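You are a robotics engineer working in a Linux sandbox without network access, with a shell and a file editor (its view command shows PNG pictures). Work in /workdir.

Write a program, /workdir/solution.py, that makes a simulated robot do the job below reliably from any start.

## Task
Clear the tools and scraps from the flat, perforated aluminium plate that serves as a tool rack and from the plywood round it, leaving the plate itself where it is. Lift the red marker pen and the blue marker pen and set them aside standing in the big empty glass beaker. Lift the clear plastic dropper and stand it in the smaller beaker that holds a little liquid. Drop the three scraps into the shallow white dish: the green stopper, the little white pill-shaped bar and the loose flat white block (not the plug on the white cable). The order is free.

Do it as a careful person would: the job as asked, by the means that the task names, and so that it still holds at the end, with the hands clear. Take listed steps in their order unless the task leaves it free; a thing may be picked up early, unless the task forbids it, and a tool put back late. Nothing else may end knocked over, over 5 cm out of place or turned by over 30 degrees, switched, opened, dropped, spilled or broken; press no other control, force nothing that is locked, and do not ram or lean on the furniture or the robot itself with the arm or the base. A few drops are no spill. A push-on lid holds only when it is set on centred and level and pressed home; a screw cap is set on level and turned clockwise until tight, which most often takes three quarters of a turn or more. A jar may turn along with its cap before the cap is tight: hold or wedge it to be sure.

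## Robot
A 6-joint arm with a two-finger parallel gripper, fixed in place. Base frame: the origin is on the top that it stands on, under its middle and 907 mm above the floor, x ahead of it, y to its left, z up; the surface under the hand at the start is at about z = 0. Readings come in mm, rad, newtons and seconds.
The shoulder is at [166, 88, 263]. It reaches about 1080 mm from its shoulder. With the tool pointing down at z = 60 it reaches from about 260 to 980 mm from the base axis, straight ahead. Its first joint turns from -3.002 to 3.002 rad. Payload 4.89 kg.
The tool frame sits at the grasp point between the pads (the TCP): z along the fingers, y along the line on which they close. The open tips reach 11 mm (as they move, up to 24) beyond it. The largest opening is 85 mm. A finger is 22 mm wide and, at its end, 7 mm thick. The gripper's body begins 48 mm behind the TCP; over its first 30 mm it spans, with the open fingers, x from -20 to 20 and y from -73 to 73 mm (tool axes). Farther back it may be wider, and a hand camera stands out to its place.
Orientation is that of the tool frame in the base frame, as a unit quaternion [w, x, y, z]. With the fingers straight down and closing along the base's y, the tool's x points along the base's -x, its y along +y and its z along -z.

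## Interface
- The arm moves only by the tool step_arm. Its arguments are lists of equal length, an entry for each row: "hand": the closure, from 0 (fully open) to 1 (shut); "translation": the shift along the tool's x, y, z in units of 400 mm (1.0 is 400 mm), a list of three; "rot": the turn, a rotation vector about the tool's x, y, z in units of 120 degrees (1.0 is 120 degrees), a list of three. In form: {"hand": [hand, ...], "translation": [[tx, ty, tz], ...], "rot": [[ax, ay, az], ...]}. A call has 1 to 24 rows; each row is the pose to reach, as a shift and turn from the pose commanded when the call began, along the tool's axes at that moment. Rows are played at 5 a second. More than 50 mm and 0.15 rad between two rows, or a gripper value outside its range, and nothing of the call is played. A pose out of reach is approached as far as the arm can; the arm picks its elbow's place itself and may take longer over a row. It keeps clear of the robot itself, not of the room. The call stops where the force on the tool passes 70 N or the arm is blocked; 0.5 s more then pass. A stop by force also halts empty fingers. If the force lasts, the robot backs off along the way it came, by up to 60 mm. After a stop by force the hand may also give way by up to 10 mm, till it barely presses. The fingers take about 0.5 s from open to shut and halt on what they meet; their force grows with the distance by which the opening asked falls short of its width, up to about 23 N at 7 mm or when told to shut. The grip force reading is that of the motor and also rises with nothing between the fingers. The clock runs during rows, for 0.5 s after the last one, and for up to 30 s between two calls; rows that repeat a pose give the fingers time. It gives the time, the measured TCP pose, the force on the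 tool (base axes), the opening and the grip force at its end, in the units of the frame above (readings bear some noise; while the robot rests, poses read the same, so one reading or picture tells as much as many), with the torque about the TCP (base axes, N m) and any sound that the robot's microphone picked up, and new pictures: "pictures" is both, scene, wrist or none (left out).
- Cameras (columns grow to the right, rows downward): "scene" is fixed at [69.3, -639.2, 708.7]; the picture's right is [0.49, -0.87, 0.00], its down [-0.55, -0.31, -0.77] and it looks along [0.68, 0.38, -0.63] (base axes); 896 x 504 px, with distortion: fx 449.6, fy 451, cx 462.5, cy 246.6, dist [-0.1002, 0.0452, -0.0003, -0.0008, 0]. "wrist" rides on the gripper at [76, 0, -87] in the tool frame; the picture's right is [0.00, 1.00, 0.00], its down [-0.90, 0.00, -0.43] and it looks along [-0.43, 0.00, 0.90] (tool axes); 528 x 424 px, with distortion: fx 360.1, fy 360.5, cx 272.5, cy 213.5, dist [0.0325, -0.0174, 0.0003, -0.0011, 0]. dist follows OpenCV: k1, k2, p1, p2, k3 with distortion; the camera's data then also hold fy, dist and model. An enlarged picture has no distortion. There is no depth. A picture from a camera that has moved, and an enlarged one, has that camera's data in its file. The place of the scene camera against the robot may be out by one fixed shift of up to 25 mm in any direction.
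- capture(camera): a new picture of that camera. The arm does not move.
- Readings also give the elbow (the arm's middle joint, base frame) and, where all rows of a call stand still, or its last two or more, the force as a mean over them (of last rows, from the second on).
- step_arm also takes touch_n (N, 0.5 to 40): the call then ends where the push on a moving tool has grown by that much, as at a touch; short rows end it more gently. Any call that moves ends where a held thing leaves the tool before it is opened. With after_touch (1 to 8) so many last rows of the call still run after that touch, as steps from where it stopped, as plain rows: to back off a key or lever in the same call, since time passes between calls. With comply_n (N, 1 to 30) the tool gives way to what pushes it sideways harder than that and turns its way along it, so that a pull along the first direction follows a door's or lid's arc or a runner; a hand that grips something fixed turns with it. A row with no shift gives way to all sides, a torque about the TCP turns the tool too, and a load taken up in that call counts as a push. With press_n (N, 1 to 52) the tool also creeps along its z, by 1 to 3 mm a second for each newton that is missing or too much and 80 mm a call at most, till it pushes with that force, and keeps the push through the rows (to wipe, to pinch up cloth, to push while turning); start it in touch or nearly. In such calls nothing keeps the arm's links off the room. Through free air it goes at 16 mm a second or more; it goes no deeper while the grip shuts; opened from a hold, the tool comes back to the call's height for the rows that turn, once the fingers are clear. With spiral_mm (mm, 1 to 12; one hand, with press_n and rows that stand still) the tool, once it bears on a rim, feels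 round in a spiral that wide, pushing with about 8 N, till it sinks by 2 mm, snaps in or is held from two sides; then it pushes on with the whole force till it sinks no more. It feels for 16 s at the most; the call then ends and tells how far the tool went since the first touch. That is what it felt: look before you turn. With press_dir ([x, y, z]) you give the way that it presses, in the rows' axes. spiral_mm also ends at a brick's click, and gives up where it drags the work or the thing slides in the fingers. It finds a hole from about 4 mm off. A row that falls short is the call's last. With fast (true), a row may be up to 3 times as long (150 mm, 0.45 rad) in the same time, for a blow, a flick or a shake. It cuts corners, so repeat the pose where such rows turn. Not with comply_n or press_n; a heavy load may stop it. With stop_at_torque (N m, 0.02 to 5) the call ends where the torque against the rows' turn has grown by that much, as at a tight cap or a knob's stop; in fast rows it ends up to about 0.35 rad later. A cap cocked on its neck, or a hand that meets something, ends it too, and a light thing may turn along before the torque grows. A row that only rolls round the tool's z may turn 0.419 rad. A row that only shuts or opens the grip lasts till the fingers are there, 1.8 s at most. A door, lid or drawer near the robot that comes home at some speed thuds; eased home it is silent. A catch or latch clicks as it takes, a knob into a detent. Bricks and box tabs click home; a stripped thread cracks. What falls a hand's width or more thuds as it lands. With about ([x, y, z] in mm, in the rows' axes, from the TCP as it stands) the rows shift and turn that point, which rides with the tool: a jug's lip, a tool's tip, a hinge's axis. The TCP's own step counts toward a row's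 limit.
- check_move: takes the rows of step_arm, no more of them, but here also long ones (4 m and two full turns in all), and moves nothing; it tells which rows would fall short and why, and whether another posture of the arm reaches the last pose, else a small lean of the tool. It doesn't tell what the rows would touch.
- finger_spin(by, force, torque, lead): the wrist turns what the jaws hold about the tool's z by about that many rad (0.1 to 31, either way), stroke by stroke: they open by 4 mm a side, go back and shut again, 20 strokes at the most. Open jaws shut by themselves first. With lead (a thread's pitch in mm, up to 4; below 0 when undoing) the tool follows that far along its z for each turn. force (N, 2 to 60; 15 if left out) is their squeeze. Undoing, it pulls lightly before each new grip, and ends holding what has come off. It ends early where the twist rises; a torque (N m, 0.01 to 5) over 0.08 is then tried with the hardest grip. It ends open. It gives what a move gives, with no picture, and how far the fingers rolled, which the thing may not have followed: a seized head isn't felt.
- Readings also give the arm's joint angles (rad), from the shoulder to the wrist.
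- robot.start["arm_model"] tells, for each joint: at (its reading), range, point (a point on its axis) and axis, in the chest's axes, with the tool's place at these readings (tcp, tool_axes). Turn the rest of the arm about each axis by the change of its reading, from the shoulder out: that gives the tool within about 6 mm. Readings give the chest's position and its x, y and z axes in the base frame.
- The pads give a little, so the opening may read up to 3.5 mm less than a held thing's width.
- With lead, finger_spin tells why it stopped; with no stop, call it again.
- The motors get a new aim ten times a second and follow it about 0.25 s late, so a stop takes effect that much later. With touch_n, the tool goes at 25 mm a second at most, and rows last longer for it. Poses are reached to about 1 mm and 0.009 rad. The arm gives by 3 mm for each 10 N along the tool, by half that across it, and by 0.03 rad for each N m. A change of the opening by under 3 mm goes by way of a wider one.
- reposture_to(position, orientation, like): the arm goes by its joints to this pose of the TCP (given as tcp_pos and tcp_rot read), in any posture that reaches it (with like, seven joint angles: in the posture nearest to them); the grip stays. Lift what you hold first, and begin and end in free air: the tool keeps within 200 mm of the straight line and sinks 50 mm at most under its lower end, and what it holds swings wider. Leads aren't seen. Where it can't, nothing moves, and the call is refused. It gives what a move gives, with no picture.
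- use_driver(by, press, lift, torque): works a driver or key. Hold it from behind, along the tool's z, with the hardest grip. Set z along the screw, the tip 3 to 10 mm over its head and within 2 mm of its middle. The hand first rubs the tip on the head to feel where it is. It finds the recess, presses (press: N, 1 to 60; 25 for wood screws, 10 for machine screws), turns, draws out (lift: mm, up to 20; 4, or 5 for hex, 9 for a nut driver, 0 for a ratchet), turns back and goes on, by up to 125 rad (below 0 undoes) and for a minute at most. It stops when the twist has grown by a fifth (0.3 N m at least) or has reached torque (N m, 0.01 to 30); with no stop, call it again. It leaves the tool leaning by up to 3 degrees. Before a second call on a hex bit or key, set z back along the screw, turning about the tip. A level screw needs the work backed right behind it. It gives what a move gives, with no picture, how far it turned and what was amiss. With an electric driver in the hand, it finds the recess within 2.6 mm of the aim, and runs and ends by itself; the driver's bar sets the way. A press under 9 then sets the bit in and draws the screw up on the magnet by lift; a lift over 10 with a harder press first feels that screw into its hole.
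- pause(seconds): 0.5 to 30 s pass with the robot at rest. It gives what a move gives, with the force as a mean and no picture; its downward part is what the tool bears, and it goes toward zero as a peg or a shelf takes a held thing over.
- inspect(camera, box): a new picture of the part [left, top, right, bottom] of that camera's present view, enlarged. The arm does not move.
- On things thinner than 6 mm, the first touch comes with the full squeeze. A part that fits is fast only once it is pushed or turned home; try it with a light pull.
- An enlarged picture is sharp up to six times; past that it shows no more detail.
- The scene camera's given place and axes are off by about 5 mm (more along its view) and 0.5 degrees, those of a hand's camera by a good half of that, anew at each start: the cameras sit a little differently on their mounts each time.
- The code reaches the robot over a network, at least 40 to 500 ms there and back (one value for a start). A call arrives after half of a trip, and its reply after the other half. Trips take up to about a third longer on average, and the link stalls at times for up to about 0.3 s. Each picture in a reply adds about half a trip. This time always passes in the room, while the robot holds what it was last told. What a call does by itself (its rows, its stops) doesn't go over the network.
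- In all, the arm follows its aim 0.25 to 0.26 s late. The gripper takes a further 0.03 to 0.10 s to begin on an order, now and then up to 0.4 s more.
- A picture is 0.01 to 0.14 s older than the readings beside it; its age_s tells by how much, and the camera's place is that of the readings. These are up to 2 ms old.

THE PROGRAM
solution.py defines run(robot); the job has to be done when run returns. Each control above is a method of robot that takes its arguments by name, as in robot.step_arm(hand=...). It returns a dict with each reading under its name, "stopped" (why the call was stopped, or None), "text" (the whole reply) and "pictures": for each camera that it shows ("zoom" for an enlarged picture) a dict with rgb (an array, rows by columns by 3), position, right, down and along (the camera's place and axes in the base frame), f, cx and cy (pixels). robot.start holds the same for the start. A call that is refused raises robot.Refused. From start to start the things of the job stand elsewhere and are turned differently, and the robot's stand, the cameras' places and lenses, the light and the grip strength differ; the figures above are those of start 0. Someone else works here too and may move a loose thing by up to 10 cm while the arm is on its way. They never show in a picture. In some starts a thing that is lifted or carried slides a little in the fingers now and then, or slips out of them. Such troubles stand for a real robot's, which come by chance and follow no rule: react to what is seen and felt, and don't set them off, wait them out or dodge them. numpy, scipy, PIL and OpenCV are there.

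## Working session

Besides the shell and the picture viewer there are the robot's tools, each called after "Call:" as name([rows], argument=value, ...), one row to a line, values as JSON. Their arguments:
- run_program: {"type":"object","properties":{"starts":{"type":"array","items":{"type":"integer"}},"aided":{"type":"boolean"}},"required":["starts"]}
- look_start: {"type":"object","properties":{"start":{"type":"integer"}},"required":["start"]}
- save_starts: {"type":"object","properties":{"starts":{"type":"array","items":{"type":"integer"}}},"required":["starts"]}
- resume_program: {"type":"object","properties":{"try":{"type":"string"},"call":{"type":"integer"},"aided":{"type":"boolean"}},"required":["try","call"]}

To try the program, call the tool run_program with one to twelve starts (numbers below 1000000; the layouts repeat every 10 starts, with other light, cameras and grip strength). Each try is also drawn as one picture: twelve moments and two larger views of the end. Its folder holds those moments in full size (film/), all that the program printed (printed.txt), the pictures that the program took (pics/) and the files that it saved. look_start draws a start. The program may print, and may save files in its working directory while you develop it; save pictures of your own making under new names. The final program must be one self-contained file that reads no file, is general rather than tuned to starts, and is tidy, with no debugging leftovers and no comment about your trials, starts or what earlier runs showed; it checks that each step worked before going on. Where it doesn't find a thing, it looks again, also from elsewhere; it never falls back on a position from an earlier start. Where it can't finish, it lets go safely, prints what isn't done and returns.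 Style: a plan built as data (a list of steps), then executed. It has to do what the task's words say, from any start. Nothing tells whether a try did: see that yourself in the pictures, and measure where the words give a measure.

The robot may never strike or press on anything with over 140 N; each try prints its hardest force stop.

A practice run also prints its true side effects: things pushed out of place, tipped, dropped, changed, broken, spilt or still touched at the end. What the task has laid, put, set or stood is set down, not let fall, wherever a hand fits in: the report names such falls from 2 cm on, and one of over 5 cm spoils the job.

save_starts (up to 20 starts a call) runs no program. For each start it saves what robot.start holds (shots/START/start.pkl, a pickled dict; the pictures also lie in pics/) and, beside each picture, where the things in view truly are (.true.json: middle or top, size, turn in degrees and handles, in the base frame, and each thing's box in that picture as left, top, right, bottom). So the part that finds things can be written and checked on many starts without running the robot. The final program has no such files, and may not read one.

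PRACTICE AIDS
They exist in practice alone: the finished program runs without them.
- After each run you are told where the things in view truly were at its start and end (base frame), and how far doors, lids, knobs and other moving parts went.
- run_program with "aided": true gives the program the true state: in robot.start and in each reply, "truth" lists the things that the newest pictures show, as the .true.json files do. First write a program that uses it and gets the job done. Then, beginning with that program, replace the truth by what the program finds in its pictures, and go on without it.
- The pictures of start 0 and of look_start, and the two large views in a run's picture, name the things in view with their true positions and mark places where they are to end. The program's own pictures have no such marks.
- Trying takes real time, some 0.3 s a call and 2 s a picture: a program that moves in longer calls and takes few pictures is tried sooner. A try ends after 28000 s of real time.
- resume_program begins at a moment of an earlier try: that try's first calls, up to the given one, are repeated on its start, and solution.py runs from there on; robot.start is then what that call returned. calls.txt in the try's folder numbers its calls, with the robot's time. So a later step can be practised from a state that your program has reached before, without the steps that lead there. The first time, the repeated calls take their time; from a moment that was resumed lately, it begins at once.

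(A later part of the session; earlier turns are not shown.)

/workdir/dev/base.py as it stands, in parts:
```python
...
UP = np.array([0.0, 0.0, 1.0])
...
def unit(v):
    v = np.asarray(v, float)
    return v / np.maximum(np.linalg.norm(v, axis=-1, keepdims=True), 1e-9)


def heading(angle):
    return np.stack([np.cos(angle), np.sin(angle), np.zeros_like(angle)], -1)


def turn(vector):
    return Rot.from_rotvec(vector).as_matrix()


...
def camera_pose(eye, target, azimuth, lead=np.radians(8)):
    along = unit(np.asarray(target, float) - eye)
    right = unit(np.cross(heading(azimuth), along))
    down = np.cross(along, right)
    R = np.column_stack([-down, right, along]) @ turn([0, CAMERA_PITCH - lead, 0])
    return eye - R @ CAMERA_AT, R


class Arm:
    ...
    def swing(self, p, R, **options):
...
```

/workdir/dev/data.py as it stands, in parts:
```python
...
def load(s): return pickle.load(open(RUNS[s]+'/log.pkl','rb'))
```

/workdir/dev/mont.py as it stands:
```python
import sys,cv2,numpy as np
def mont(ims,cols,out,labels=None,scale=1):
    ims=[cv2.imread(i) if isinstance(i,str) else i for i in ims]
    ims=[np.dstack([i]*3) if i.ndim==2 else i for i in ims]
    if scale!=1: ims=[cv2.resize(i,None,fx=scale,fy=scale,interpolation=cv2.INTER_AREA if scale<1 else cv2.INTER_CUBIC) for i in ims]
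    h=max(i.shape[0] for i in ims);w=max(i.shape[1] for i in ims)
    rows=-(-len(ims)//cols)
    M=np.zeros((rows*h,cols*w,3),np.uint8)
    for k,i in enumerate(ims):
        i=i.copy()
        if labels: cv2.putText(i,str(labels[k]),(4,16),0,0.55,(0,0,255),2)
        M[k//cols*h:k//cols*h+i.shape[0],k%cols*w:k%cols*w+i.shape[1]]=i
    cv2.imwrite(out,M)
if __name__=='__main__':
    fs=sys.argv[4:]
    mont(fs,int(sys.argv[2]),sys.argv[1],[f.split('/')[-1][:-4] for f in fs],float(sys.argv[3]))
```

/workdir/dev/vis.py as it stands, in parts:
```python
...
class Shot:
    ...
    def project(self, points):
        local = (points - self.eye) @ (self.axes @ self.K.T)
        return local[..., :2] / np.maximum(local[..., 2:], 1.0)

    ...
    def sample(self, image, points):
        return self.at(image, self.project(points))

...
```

View /workdir/dev/m0.png

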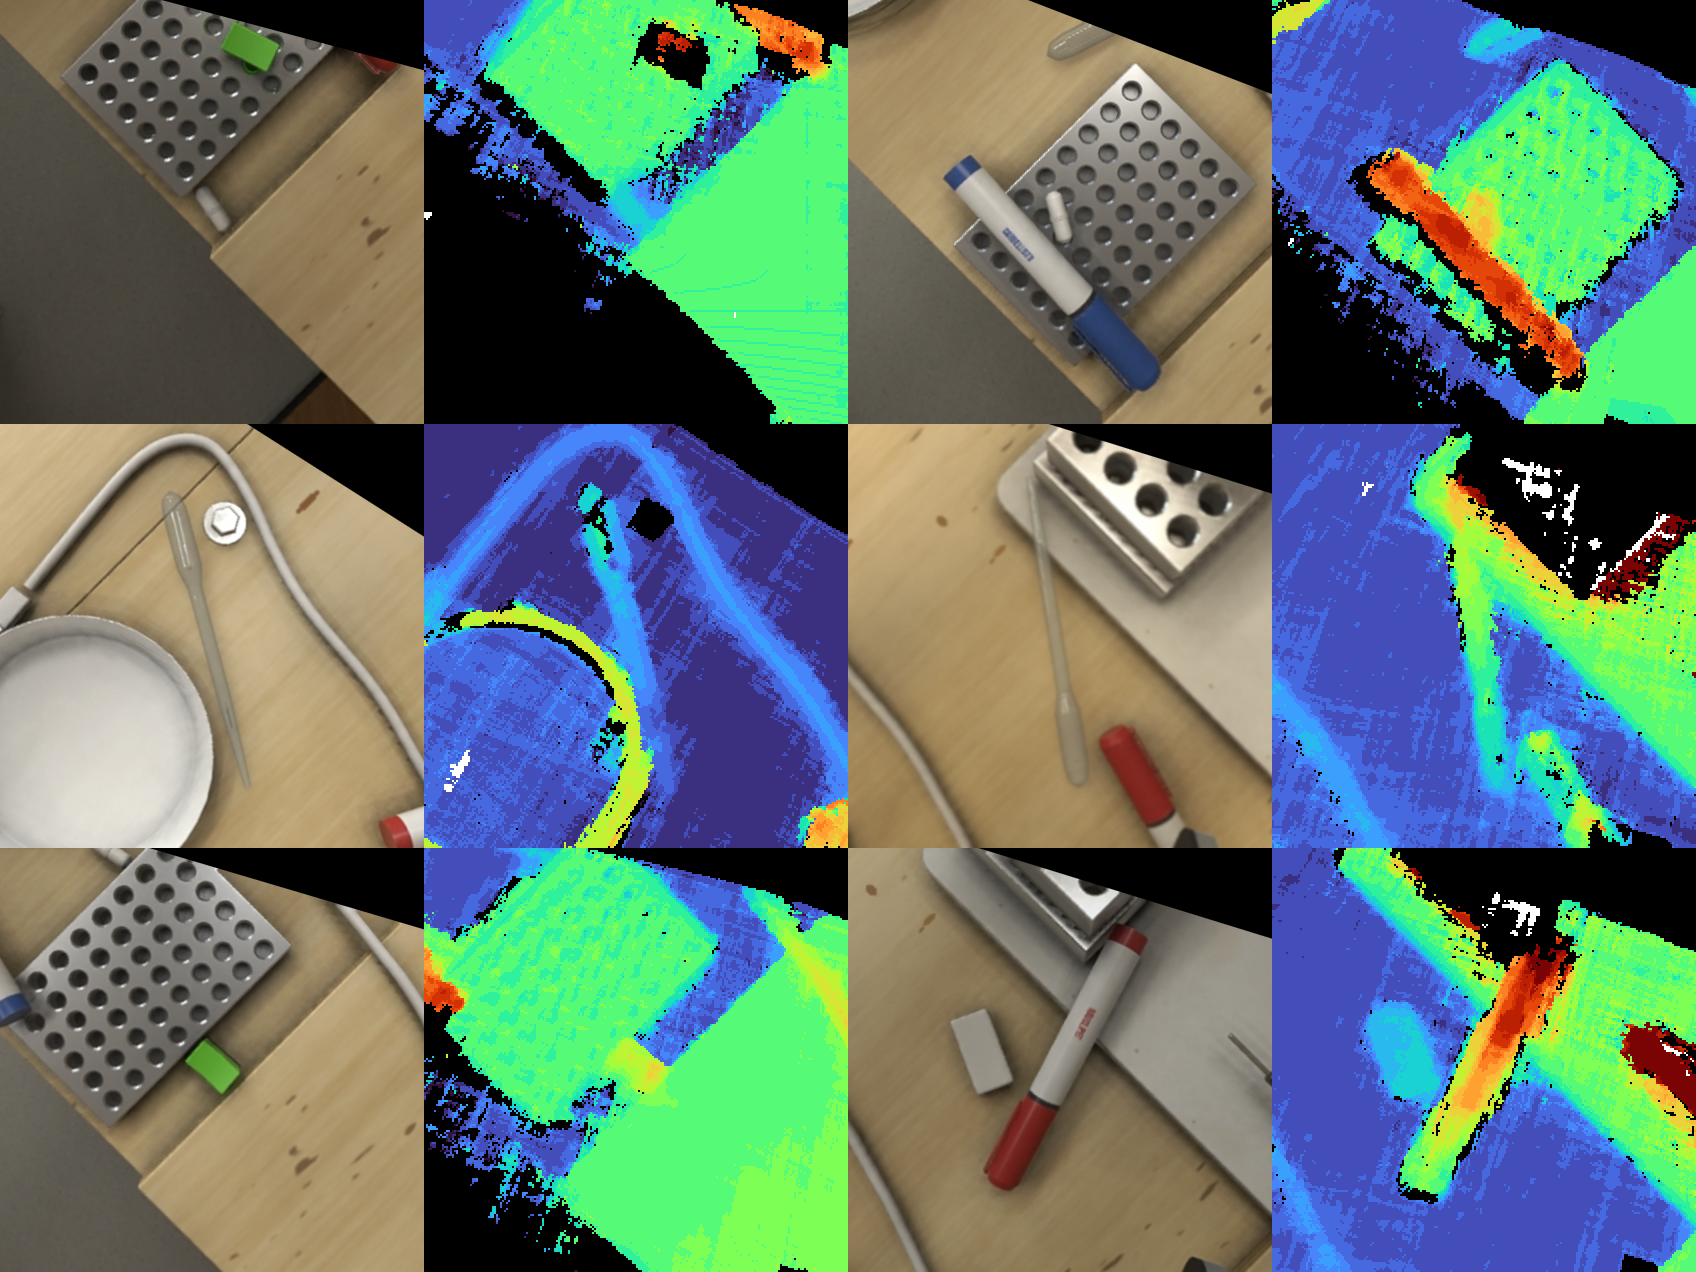

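```bash
cd /workdir; cat > solution.py <<'EOF'
import sys,pickle; sys.path.insert(0,'/workdir/dev')
from base import *
def run(robot):
    a=Arm(robot); log=[]
    def proj(pic,P):
        d=np.array(P)-pic['position']; return np.array([pic['cx']+pic['f']*(d@pic['right'])/(d@pic['along']),pic['cy']+pic['f']*(d@pic['down'])/(d@pic['along'])])
    def look(eye,target,az,half):
        eye=np.array(eye,float); target=np.array(target,float)
        p,R=camera_pose(eye,target,np.radians(az))
        r=a.swing(p,R,pictures='wrist'); log.append(r)
        u,v=proj(r['pictures']['wrist'],target)
        log.append(robot.inspect(camera='wrist',box=[int(u-half),int(v-half*.8),int(u+half),int(v+half*.8)]))
    look((651,-325,250),(651,-325,9),-40,115)
    look((776,-245,250),(776,-245,7),-45,125)
    look((750,-322,200),(816,-322,10),-13,45)
    look((790,-450,150),(816,-322,10),77,45)
    look((309,-321,300),(309,-321,95),-45,90)
    look((439,-609,270),(439,-609,73),-45,80)
    look((340,-450,200),(439,-609,36),-55,80)
    cam=robot.start['pictures']['scene']
    p=cam['position']+cam['along']*430+cam['right']*150; p[2]=300; 
    az=np.arctan2(*(p-cam['position'])[[1,0]])
    for yaw,h in ((0,0.6),(np.pi/2,0.6)):
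        a.closure=h
        z=unit(np.cross(unit(p-cam['position']),heading(az+np.pi/2))); z=z*-np.sign(z[2])
        x=-unit(p-cam['position']); R=np.column_stack([x,np.cross(z,x),z])@turn([0,0,yaw])
        r=a.swing(p,R,pictures='scene'); log.append(r)
        u,v=proj(cam,p-z*45)
        log.append(robot.inspect(camera='scene',box=[int(u-130),int(v-75),int(u+130),int(v+75)]))
    pickle.dump(log,open('log.pkl','wb'))
EOF
```

```text
(no output)
```

Call:
run_program(starts=[13], aided=true)

```text
start 13: the program crashed; ended at 26 s after 14 calls; force stops 0; side effects: none; picture: runs/005_start13/film.png
truly, at the start (base frame, mm): marker pen middle [651.0, -325.0, 9.0], turned -130.0 degrees; lab beaker middle [309.0, -321.0, 48.0], turned 144.0 degrees; marker pen middle [806.0, -366.0, 9.0], turned -43.0 degrees; dropper middle [776.0, -245.0, 7.0], turned 45.0 degrees; small beaker middle [439.0, -609.0, 37.0], turned -140.0 degrees; green tube stopper middle [816.0, -322.0, 10.0], turned -103.0 degrees; weighing boat middle [693.0, -424.0, 10.0], turned -45.0 degrees; white ptfe spacer middle [610.0, -263.0, 4.0], turned 179.0 degrees; open vial middle [426.0, -19.0, 58.0], turned -45.0 degrees; vial cap middle [504.0, -80.0, 65.0], turned -45.0 degrees; vial cap middle [517.0, -93.0, 65.0], turned -45.0 degrees; open vial middle [407.0, -38.0, 58.0], turned -45.0 degrees; sample vial middle [504.0, -80.0, 49.0], turned -45.0 degrees; sample vial middle [517.0, -93.0, 49.0], turned -45.0 degrees; steel tweezers middle [480.0, 216.0, 18.0], turned 100.0 degrees; second tweezer leg middle [477.0, 204.0, 18.0], turned to 0.0 degrees (shut 0.0, open 4.0)
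truly, at the end (base frame, mm): lab beaker middle [309.0, -321.0, 48.0], turned 144.0 degrees; marker pen middle [806.0, -366.0, 9.0], turned -43.0 degrees; small beaker middle [439.0, -609.0, 37.0], turned -140.0 degrees; green tube stopper middle [816.0, -322.0, 10.0], turned -103.0 degrees; weighing boat middle [693.0, -424.0, 10.0], turned -45.0 degrees; white ptfe spacer middle [610.0, -263.0, 4.0], turned 179.0 degrees; white data connector middle [623.0, -463.0, 4.0], turned -40.0 degrees; white data cable middle [698.0, -273.0, 6.0]
truly, parts that move: second tweezer leg turns from 0 (shut) to 4 (open) degrees: 0 at the start, 0 to 0 on the way, 0 at the end
Traceback (most recent call last):
  File "solution.py", line 27, in run
    r=a.swing(p,R,pictures='scene'); log.append(r)
  File "/workdir/dev/base.py", line 122, in swing
    poses = [self.kin.forward(q0 + (q1 - q0) * a) for a in np.arange(n + 1) / n]
                                    ~~~^~~~
TypeError: unsupported operand type(s) for -: 'NoneType' and 'float'
```

```bash
cd /workdir/runs/005_start13/pics; python3 ../../../dev/mont.py /workdir/dev/m0.png 4 0.95 *zoom.png; for f in *zoom.json; do python3 -c "
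import json,sys;d=json.load(open('$f'));print('$f',d['position'],d['f'],d['cx'],d['cy'],d['along'])"; done
```

```text
002_zoom.json [650.1, -327.1, 249.7] 829.5 257.9 334.9 [0.1091, -0.0908, -0.9899]
005_zoom.json [773.4, -246.5, 251.2] 763.5 256.3 316.5 [0.0976, -0.0971, -0.9904]
007_zoom.json [752.5, -318.2, 198.2] 2113.2 307.8 519.6 [0.4516, -0.032, -0.8917]
010_zoom.json [789.2, -449.9, 147.2] 2113.2 272.6 496.4 [0.1605, 0.7626, -0.6267]
012_zoom.json [310.5, -324.1, 300.3] 1058.6 256.4 380.5 [0.0997, -0.1003, -0.9899]
015_zoom.json [436.5, -604.0, 269.3] 1189.9 272.0 349.0 [0.0977, -0.1013, -0.9901]
018_zoom.json [340.5, -457.4, 198.1] 1189.9 245.6 388.3 [0.4503, -0.7022, -0.5515]
```

View /workdir/dev/m0.png

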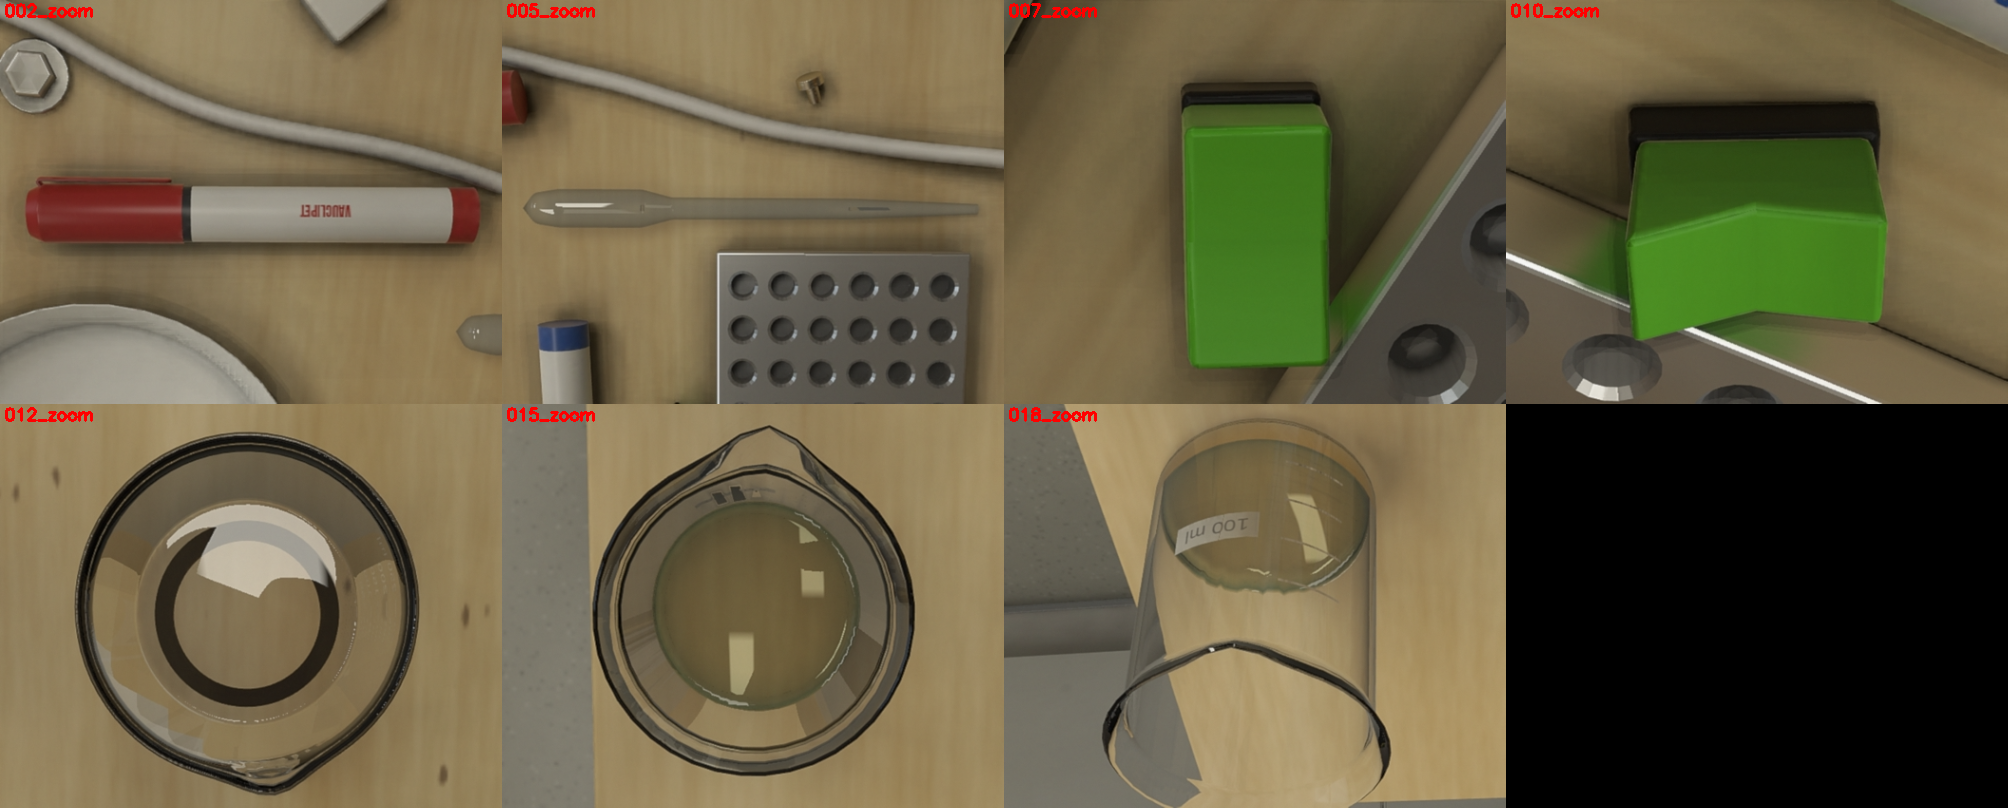

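```bash
cd /workdir/dev; cat > t_col.py <<'EOF'
from vis import *; from data import *; from mont import *
np.set_printoptions(precision=2,suppress=True,linewidth=170)
E=pickle.load(open('E.pkl','rb'))
import collections
acc=collections.defaultdict(list); ims=[]
for s in RUNS:
    log,truth=load(s)
    for r in log[1:]:
        sh=Shot(r,E[s]); T=np.dstack(sh.tone)-np.array(sh.timber,np.float32)
        def add(n,P):
            P=np.array(P,float)[None]
            if sh.sample(sh.open,P)[0]>0.99: acc[n].append(sh.sample(T,P)[0])
        for n,t in truth.items():
            c=np.array(t['centre']); d=heading(np.radians(t.get('yaw',0)))
            if 'spacer' in n: add('block',c+UP*4)
            if 'stir' in n: add('bar',c+d*5)
            if 'boat' in n: add('dish',c*[1,1,0.1]); add('floor',c+heading(-np.pi/4)*130)
            if 'stopper' in n: add('green',c+UP*7)
            if 'well' in n: add('plate',c+UP*6)
            if 'pen[' in n:
                add('barrel',c); P=(c+d*45)[None]
                if sh.sample(sh.open,P)[0]>0.99:
                    v=sh.sample(T,P)[0]; acc['red' if v[2]>0 else 'blue'].append(v)
            if n=='dropper' and t['foot_top_z']==[0,14]:
                for k in (-55,0,55): add(f'dropper{k}',c+d*k); add('beside',c+d*k+np.cross(UP,d)*11*(1 if k==0 else -1))
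        if s in (19,15) and r is log[7] or s==19 and r is [x for x in log if x['tag']=='dropper'][0]:
            ims+=[sh.rgb.clip(0,255).astype(np.uint8)[...,::-1]]+[np.uint8(np.clip(128+f*k,0,255)) for f,k in ((T[...,1]+0.1,500),(T[...,2],1200),(T[...,0]-T[...,1]*2/3,250))]
for n,v in acc.items():
    v=np.array(v); print(n,len(v),'light',np.percentile(v[:,0],[3,20,50,80,97]),'yellow',np.percentile(v[:,1],[3,20,50,80,97]),'red',np.percentile(v[:,2],[3,20,50,80,97]))
mont(ims,4,'m0.png',scale=0.9)
EOF
python3 t_col.py
```

```text
block 127 light [0.14 0.2  0.24 0.29 0.39] yellow [-0.3  -0.29 -0.28 -0.27 -0.25] red [-0.11 -0.1  -0.1  -0.09 -0.09]
dish 139 light [0.2  0.26 0.34 0.43 0.55] yellow [-0.33 -0.32 -0.31 -0.29 -0.28] red [-0.12 -0.11 -0.11 -0.1  -0.1 ]
floor 79 light [-0.76 -0.55 -0.28 -0.16 -0.04] yellow [-0.31 -0.27 -0.26 -0.23 -0.19] red [-0.12 -0.11 -0.1  -0.09 -0.06]
barrel 278 light [0.14 0.22 0.27 0.34 0.42] yellow [-0.34 -0.32 -0.31 -0.3  -0.28] red [-0.12 -0.12 -0.11 -0.1  -0.1 ]
red 107 light [-0.9  -0.78 -0.68 -0.5  -0.31] yellow [-0.01  0.1   0.21  0.26  0.3 ] red [0.51 0.68 0.89 0.93 0.97]
bar 193 light [-0.08  0.18  0.3   0.38  0.45] yellow [-0.33 -0.31 -0.3  -0.29 -0.26] red [-0.13 -0.11 -0.1  -0.1  -0.09]
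blue 149 light [-0.73 -0.63 -0.54 -0.31 -0.16] yellow [-1.04 -1.02 -0.96 -0.84 -0.75] red [-0.48 -0.46 -0.41 -0.32 -0.26]
green 176 light [-0.63 -0.53 -0.46 -0.37 -0.24] yellow [0.28 0.42 0.54 0.61 0.64] red [-0.74 -0.72 -0.71 -0.68 -0.62]
plate 174 light [-0.54 -0.42 -0.32 -0.23 -0.03] yellow [-0.31 -0.29 -0.26 -0.22 -0.13] red [-0.13 -0.1  -0.08 -0.06 -0.02]
dropper-55 86 light [-0.21 -0.12 -0.07 -0.01  0.18] yellow [-0.27 -0.21 -0.19 -0.17 -0.14] red [-0.1  -0.08 -0.07 -0.06 -0.05]
beside 263 light [-0.67 -0.33 -0.04  0.03  0.11] yellow [-0.02 -0.    0.02  0.03  0.06] red [-0.01  0.    0.01  0.02  0.03]
dropper0 88 light [-0.23 -0.16 -0.09 -0.04  0.01] yellow [-0.24 -0.22 -0.2  -0.19 -0.16] red [-0.09 -0.09 -0.08 -0.07 -0.06]
dropper55 83 light [-0.37 -0.24 -0.15 -0.09 -0.  ] yellow [-0.21 -0.2  -0.18 -0.11 -0.05] red [-0.09 -0.08 -0.07 -0.04 -0.01]
```

View /workdir/dev/m0.png

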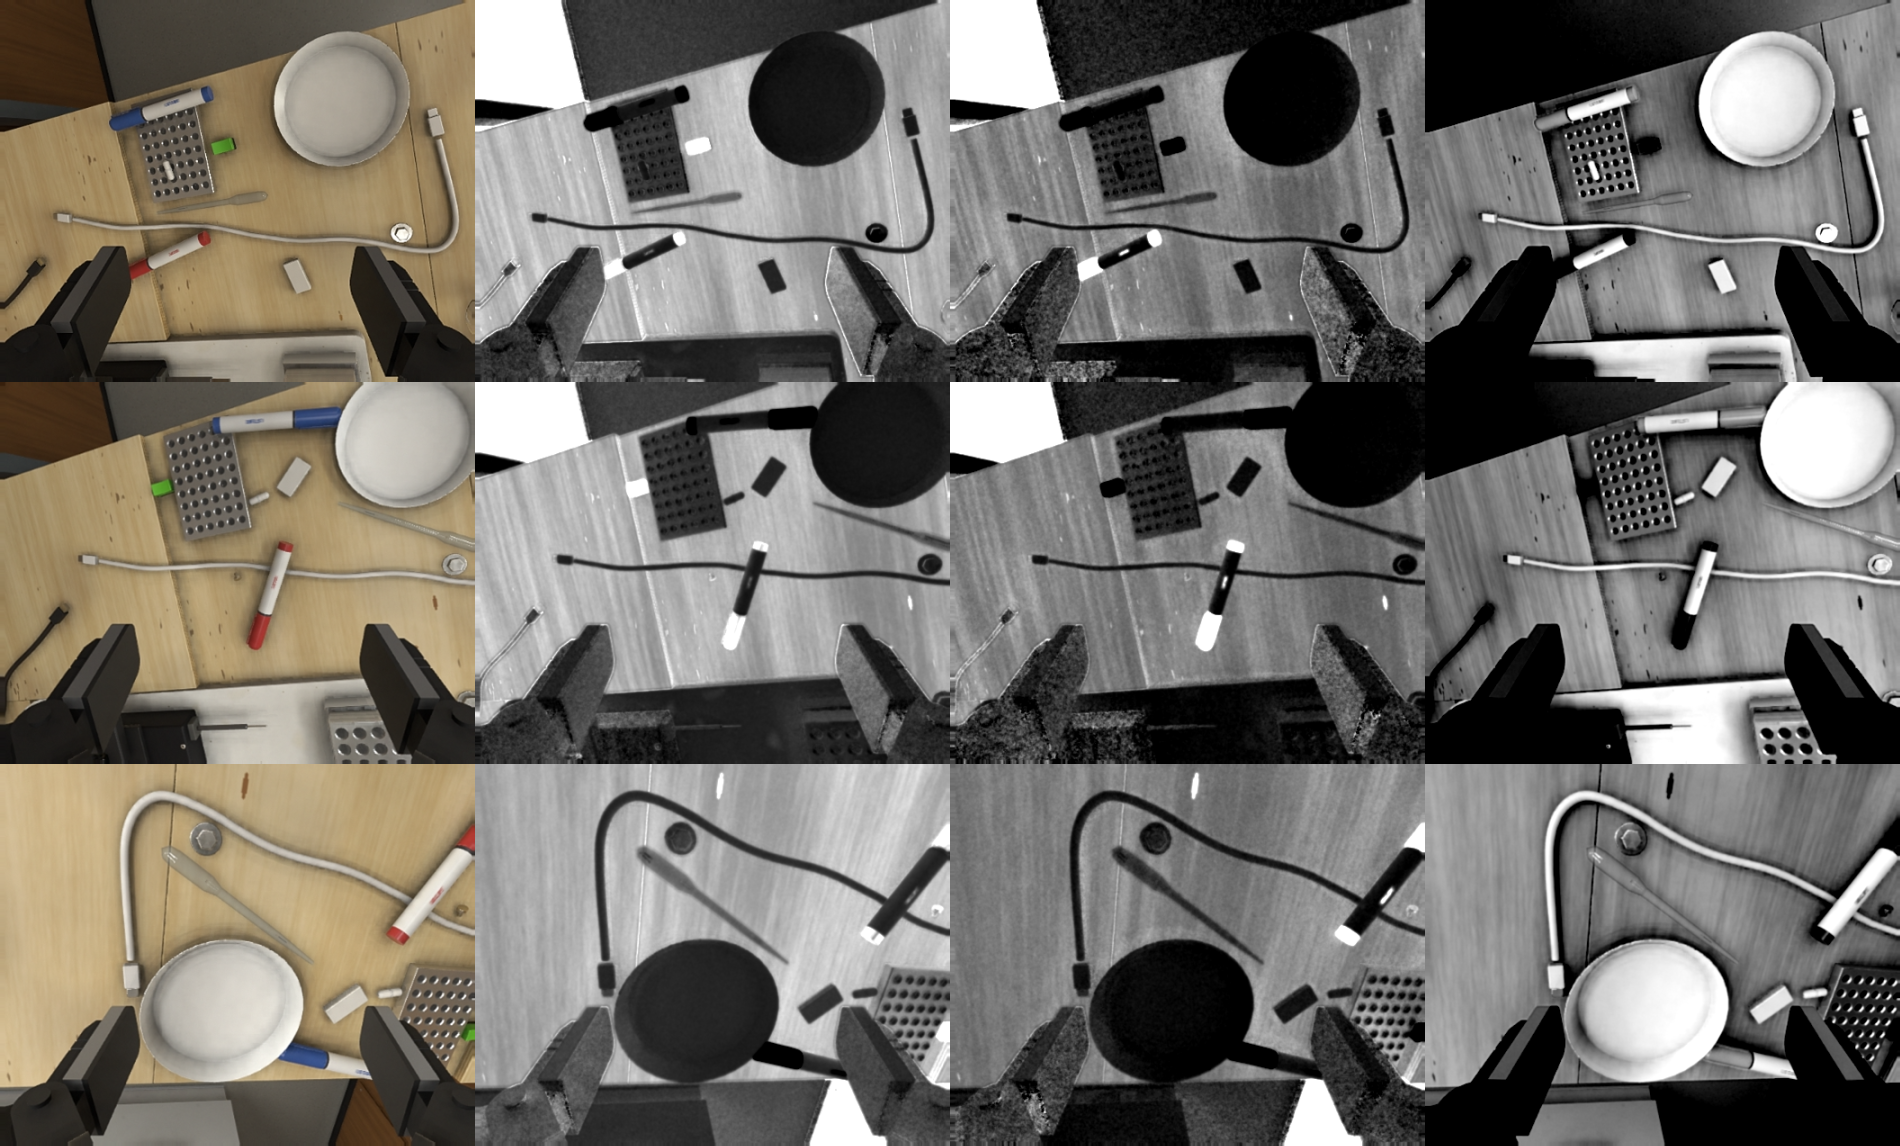

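```bash
cd /workdir/dev; cat > t_hand.py <<'EOF'
from vis import *; from mont import *; import pickle, itertools
def tip_depth(gap):
    return np.sqrt(57.5 ** 2 - (gap / 2 - 5.7) ** 2) - 33.0
def hand_boxes(gap):
    tip, g = tip_depth(gap), gap / 2
    finger = [(11, g, g + 7.5, tip - 38, tip), (11, g, g + 14, tip - 38, tip - 9), (19.5, g+1, g + 20, tip - 54, tip - 37),
              (19.5, max(g-18,3), g + 33, tip - 72, tip - 47), (19.5, 6, 73, -100, -48)]
    boxes = [((-x, min(s * a, s * b), low), (x, max(s * a, s * b), high)) for x, a, b, low, high in finger for s in (1, -1)]
    return np.array(boxes)
log=pickle.load(open('/workdir/runs/002_start0/log.pkl','rb'))
E=pickle.load(open('E.pkl','rb'))
ims=[]
for r in [x for x in log if 'wrist' in x['pictures']][-3:]:
    sh=Shot(r,E[0]); w,x,y,z=r['tcp_rot'];R=Rot.from_quat([x,y,z,w]).as_matrix();p=np.array(r['tcp_pos'])
    im=np.ascontiguousarray((255*(sh.rgb.clip(0,255)/255)**0.6).astype(np.uint8)[...,::-1])
    for k,b in enumerate(hand_boxes(r['finger_gap'])):
        c=np.array(list(itertools.product(*b.T)))
        px=sh.project(p+c@R.T).clip(-2000,2000)
        cv2.polylines(im,[cv2.convexHull(np.int32(np.rint(px)))],True,[(0,255,0),(0,255,255),(0,0,255),(255,0,255),(255,255,0)][k//2],1)
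    ims.append(im[200:])
mont(ims,2,'m0.png',scale=1.6)
EOF
python3 t_hand.py
```

```text
(no output)
```

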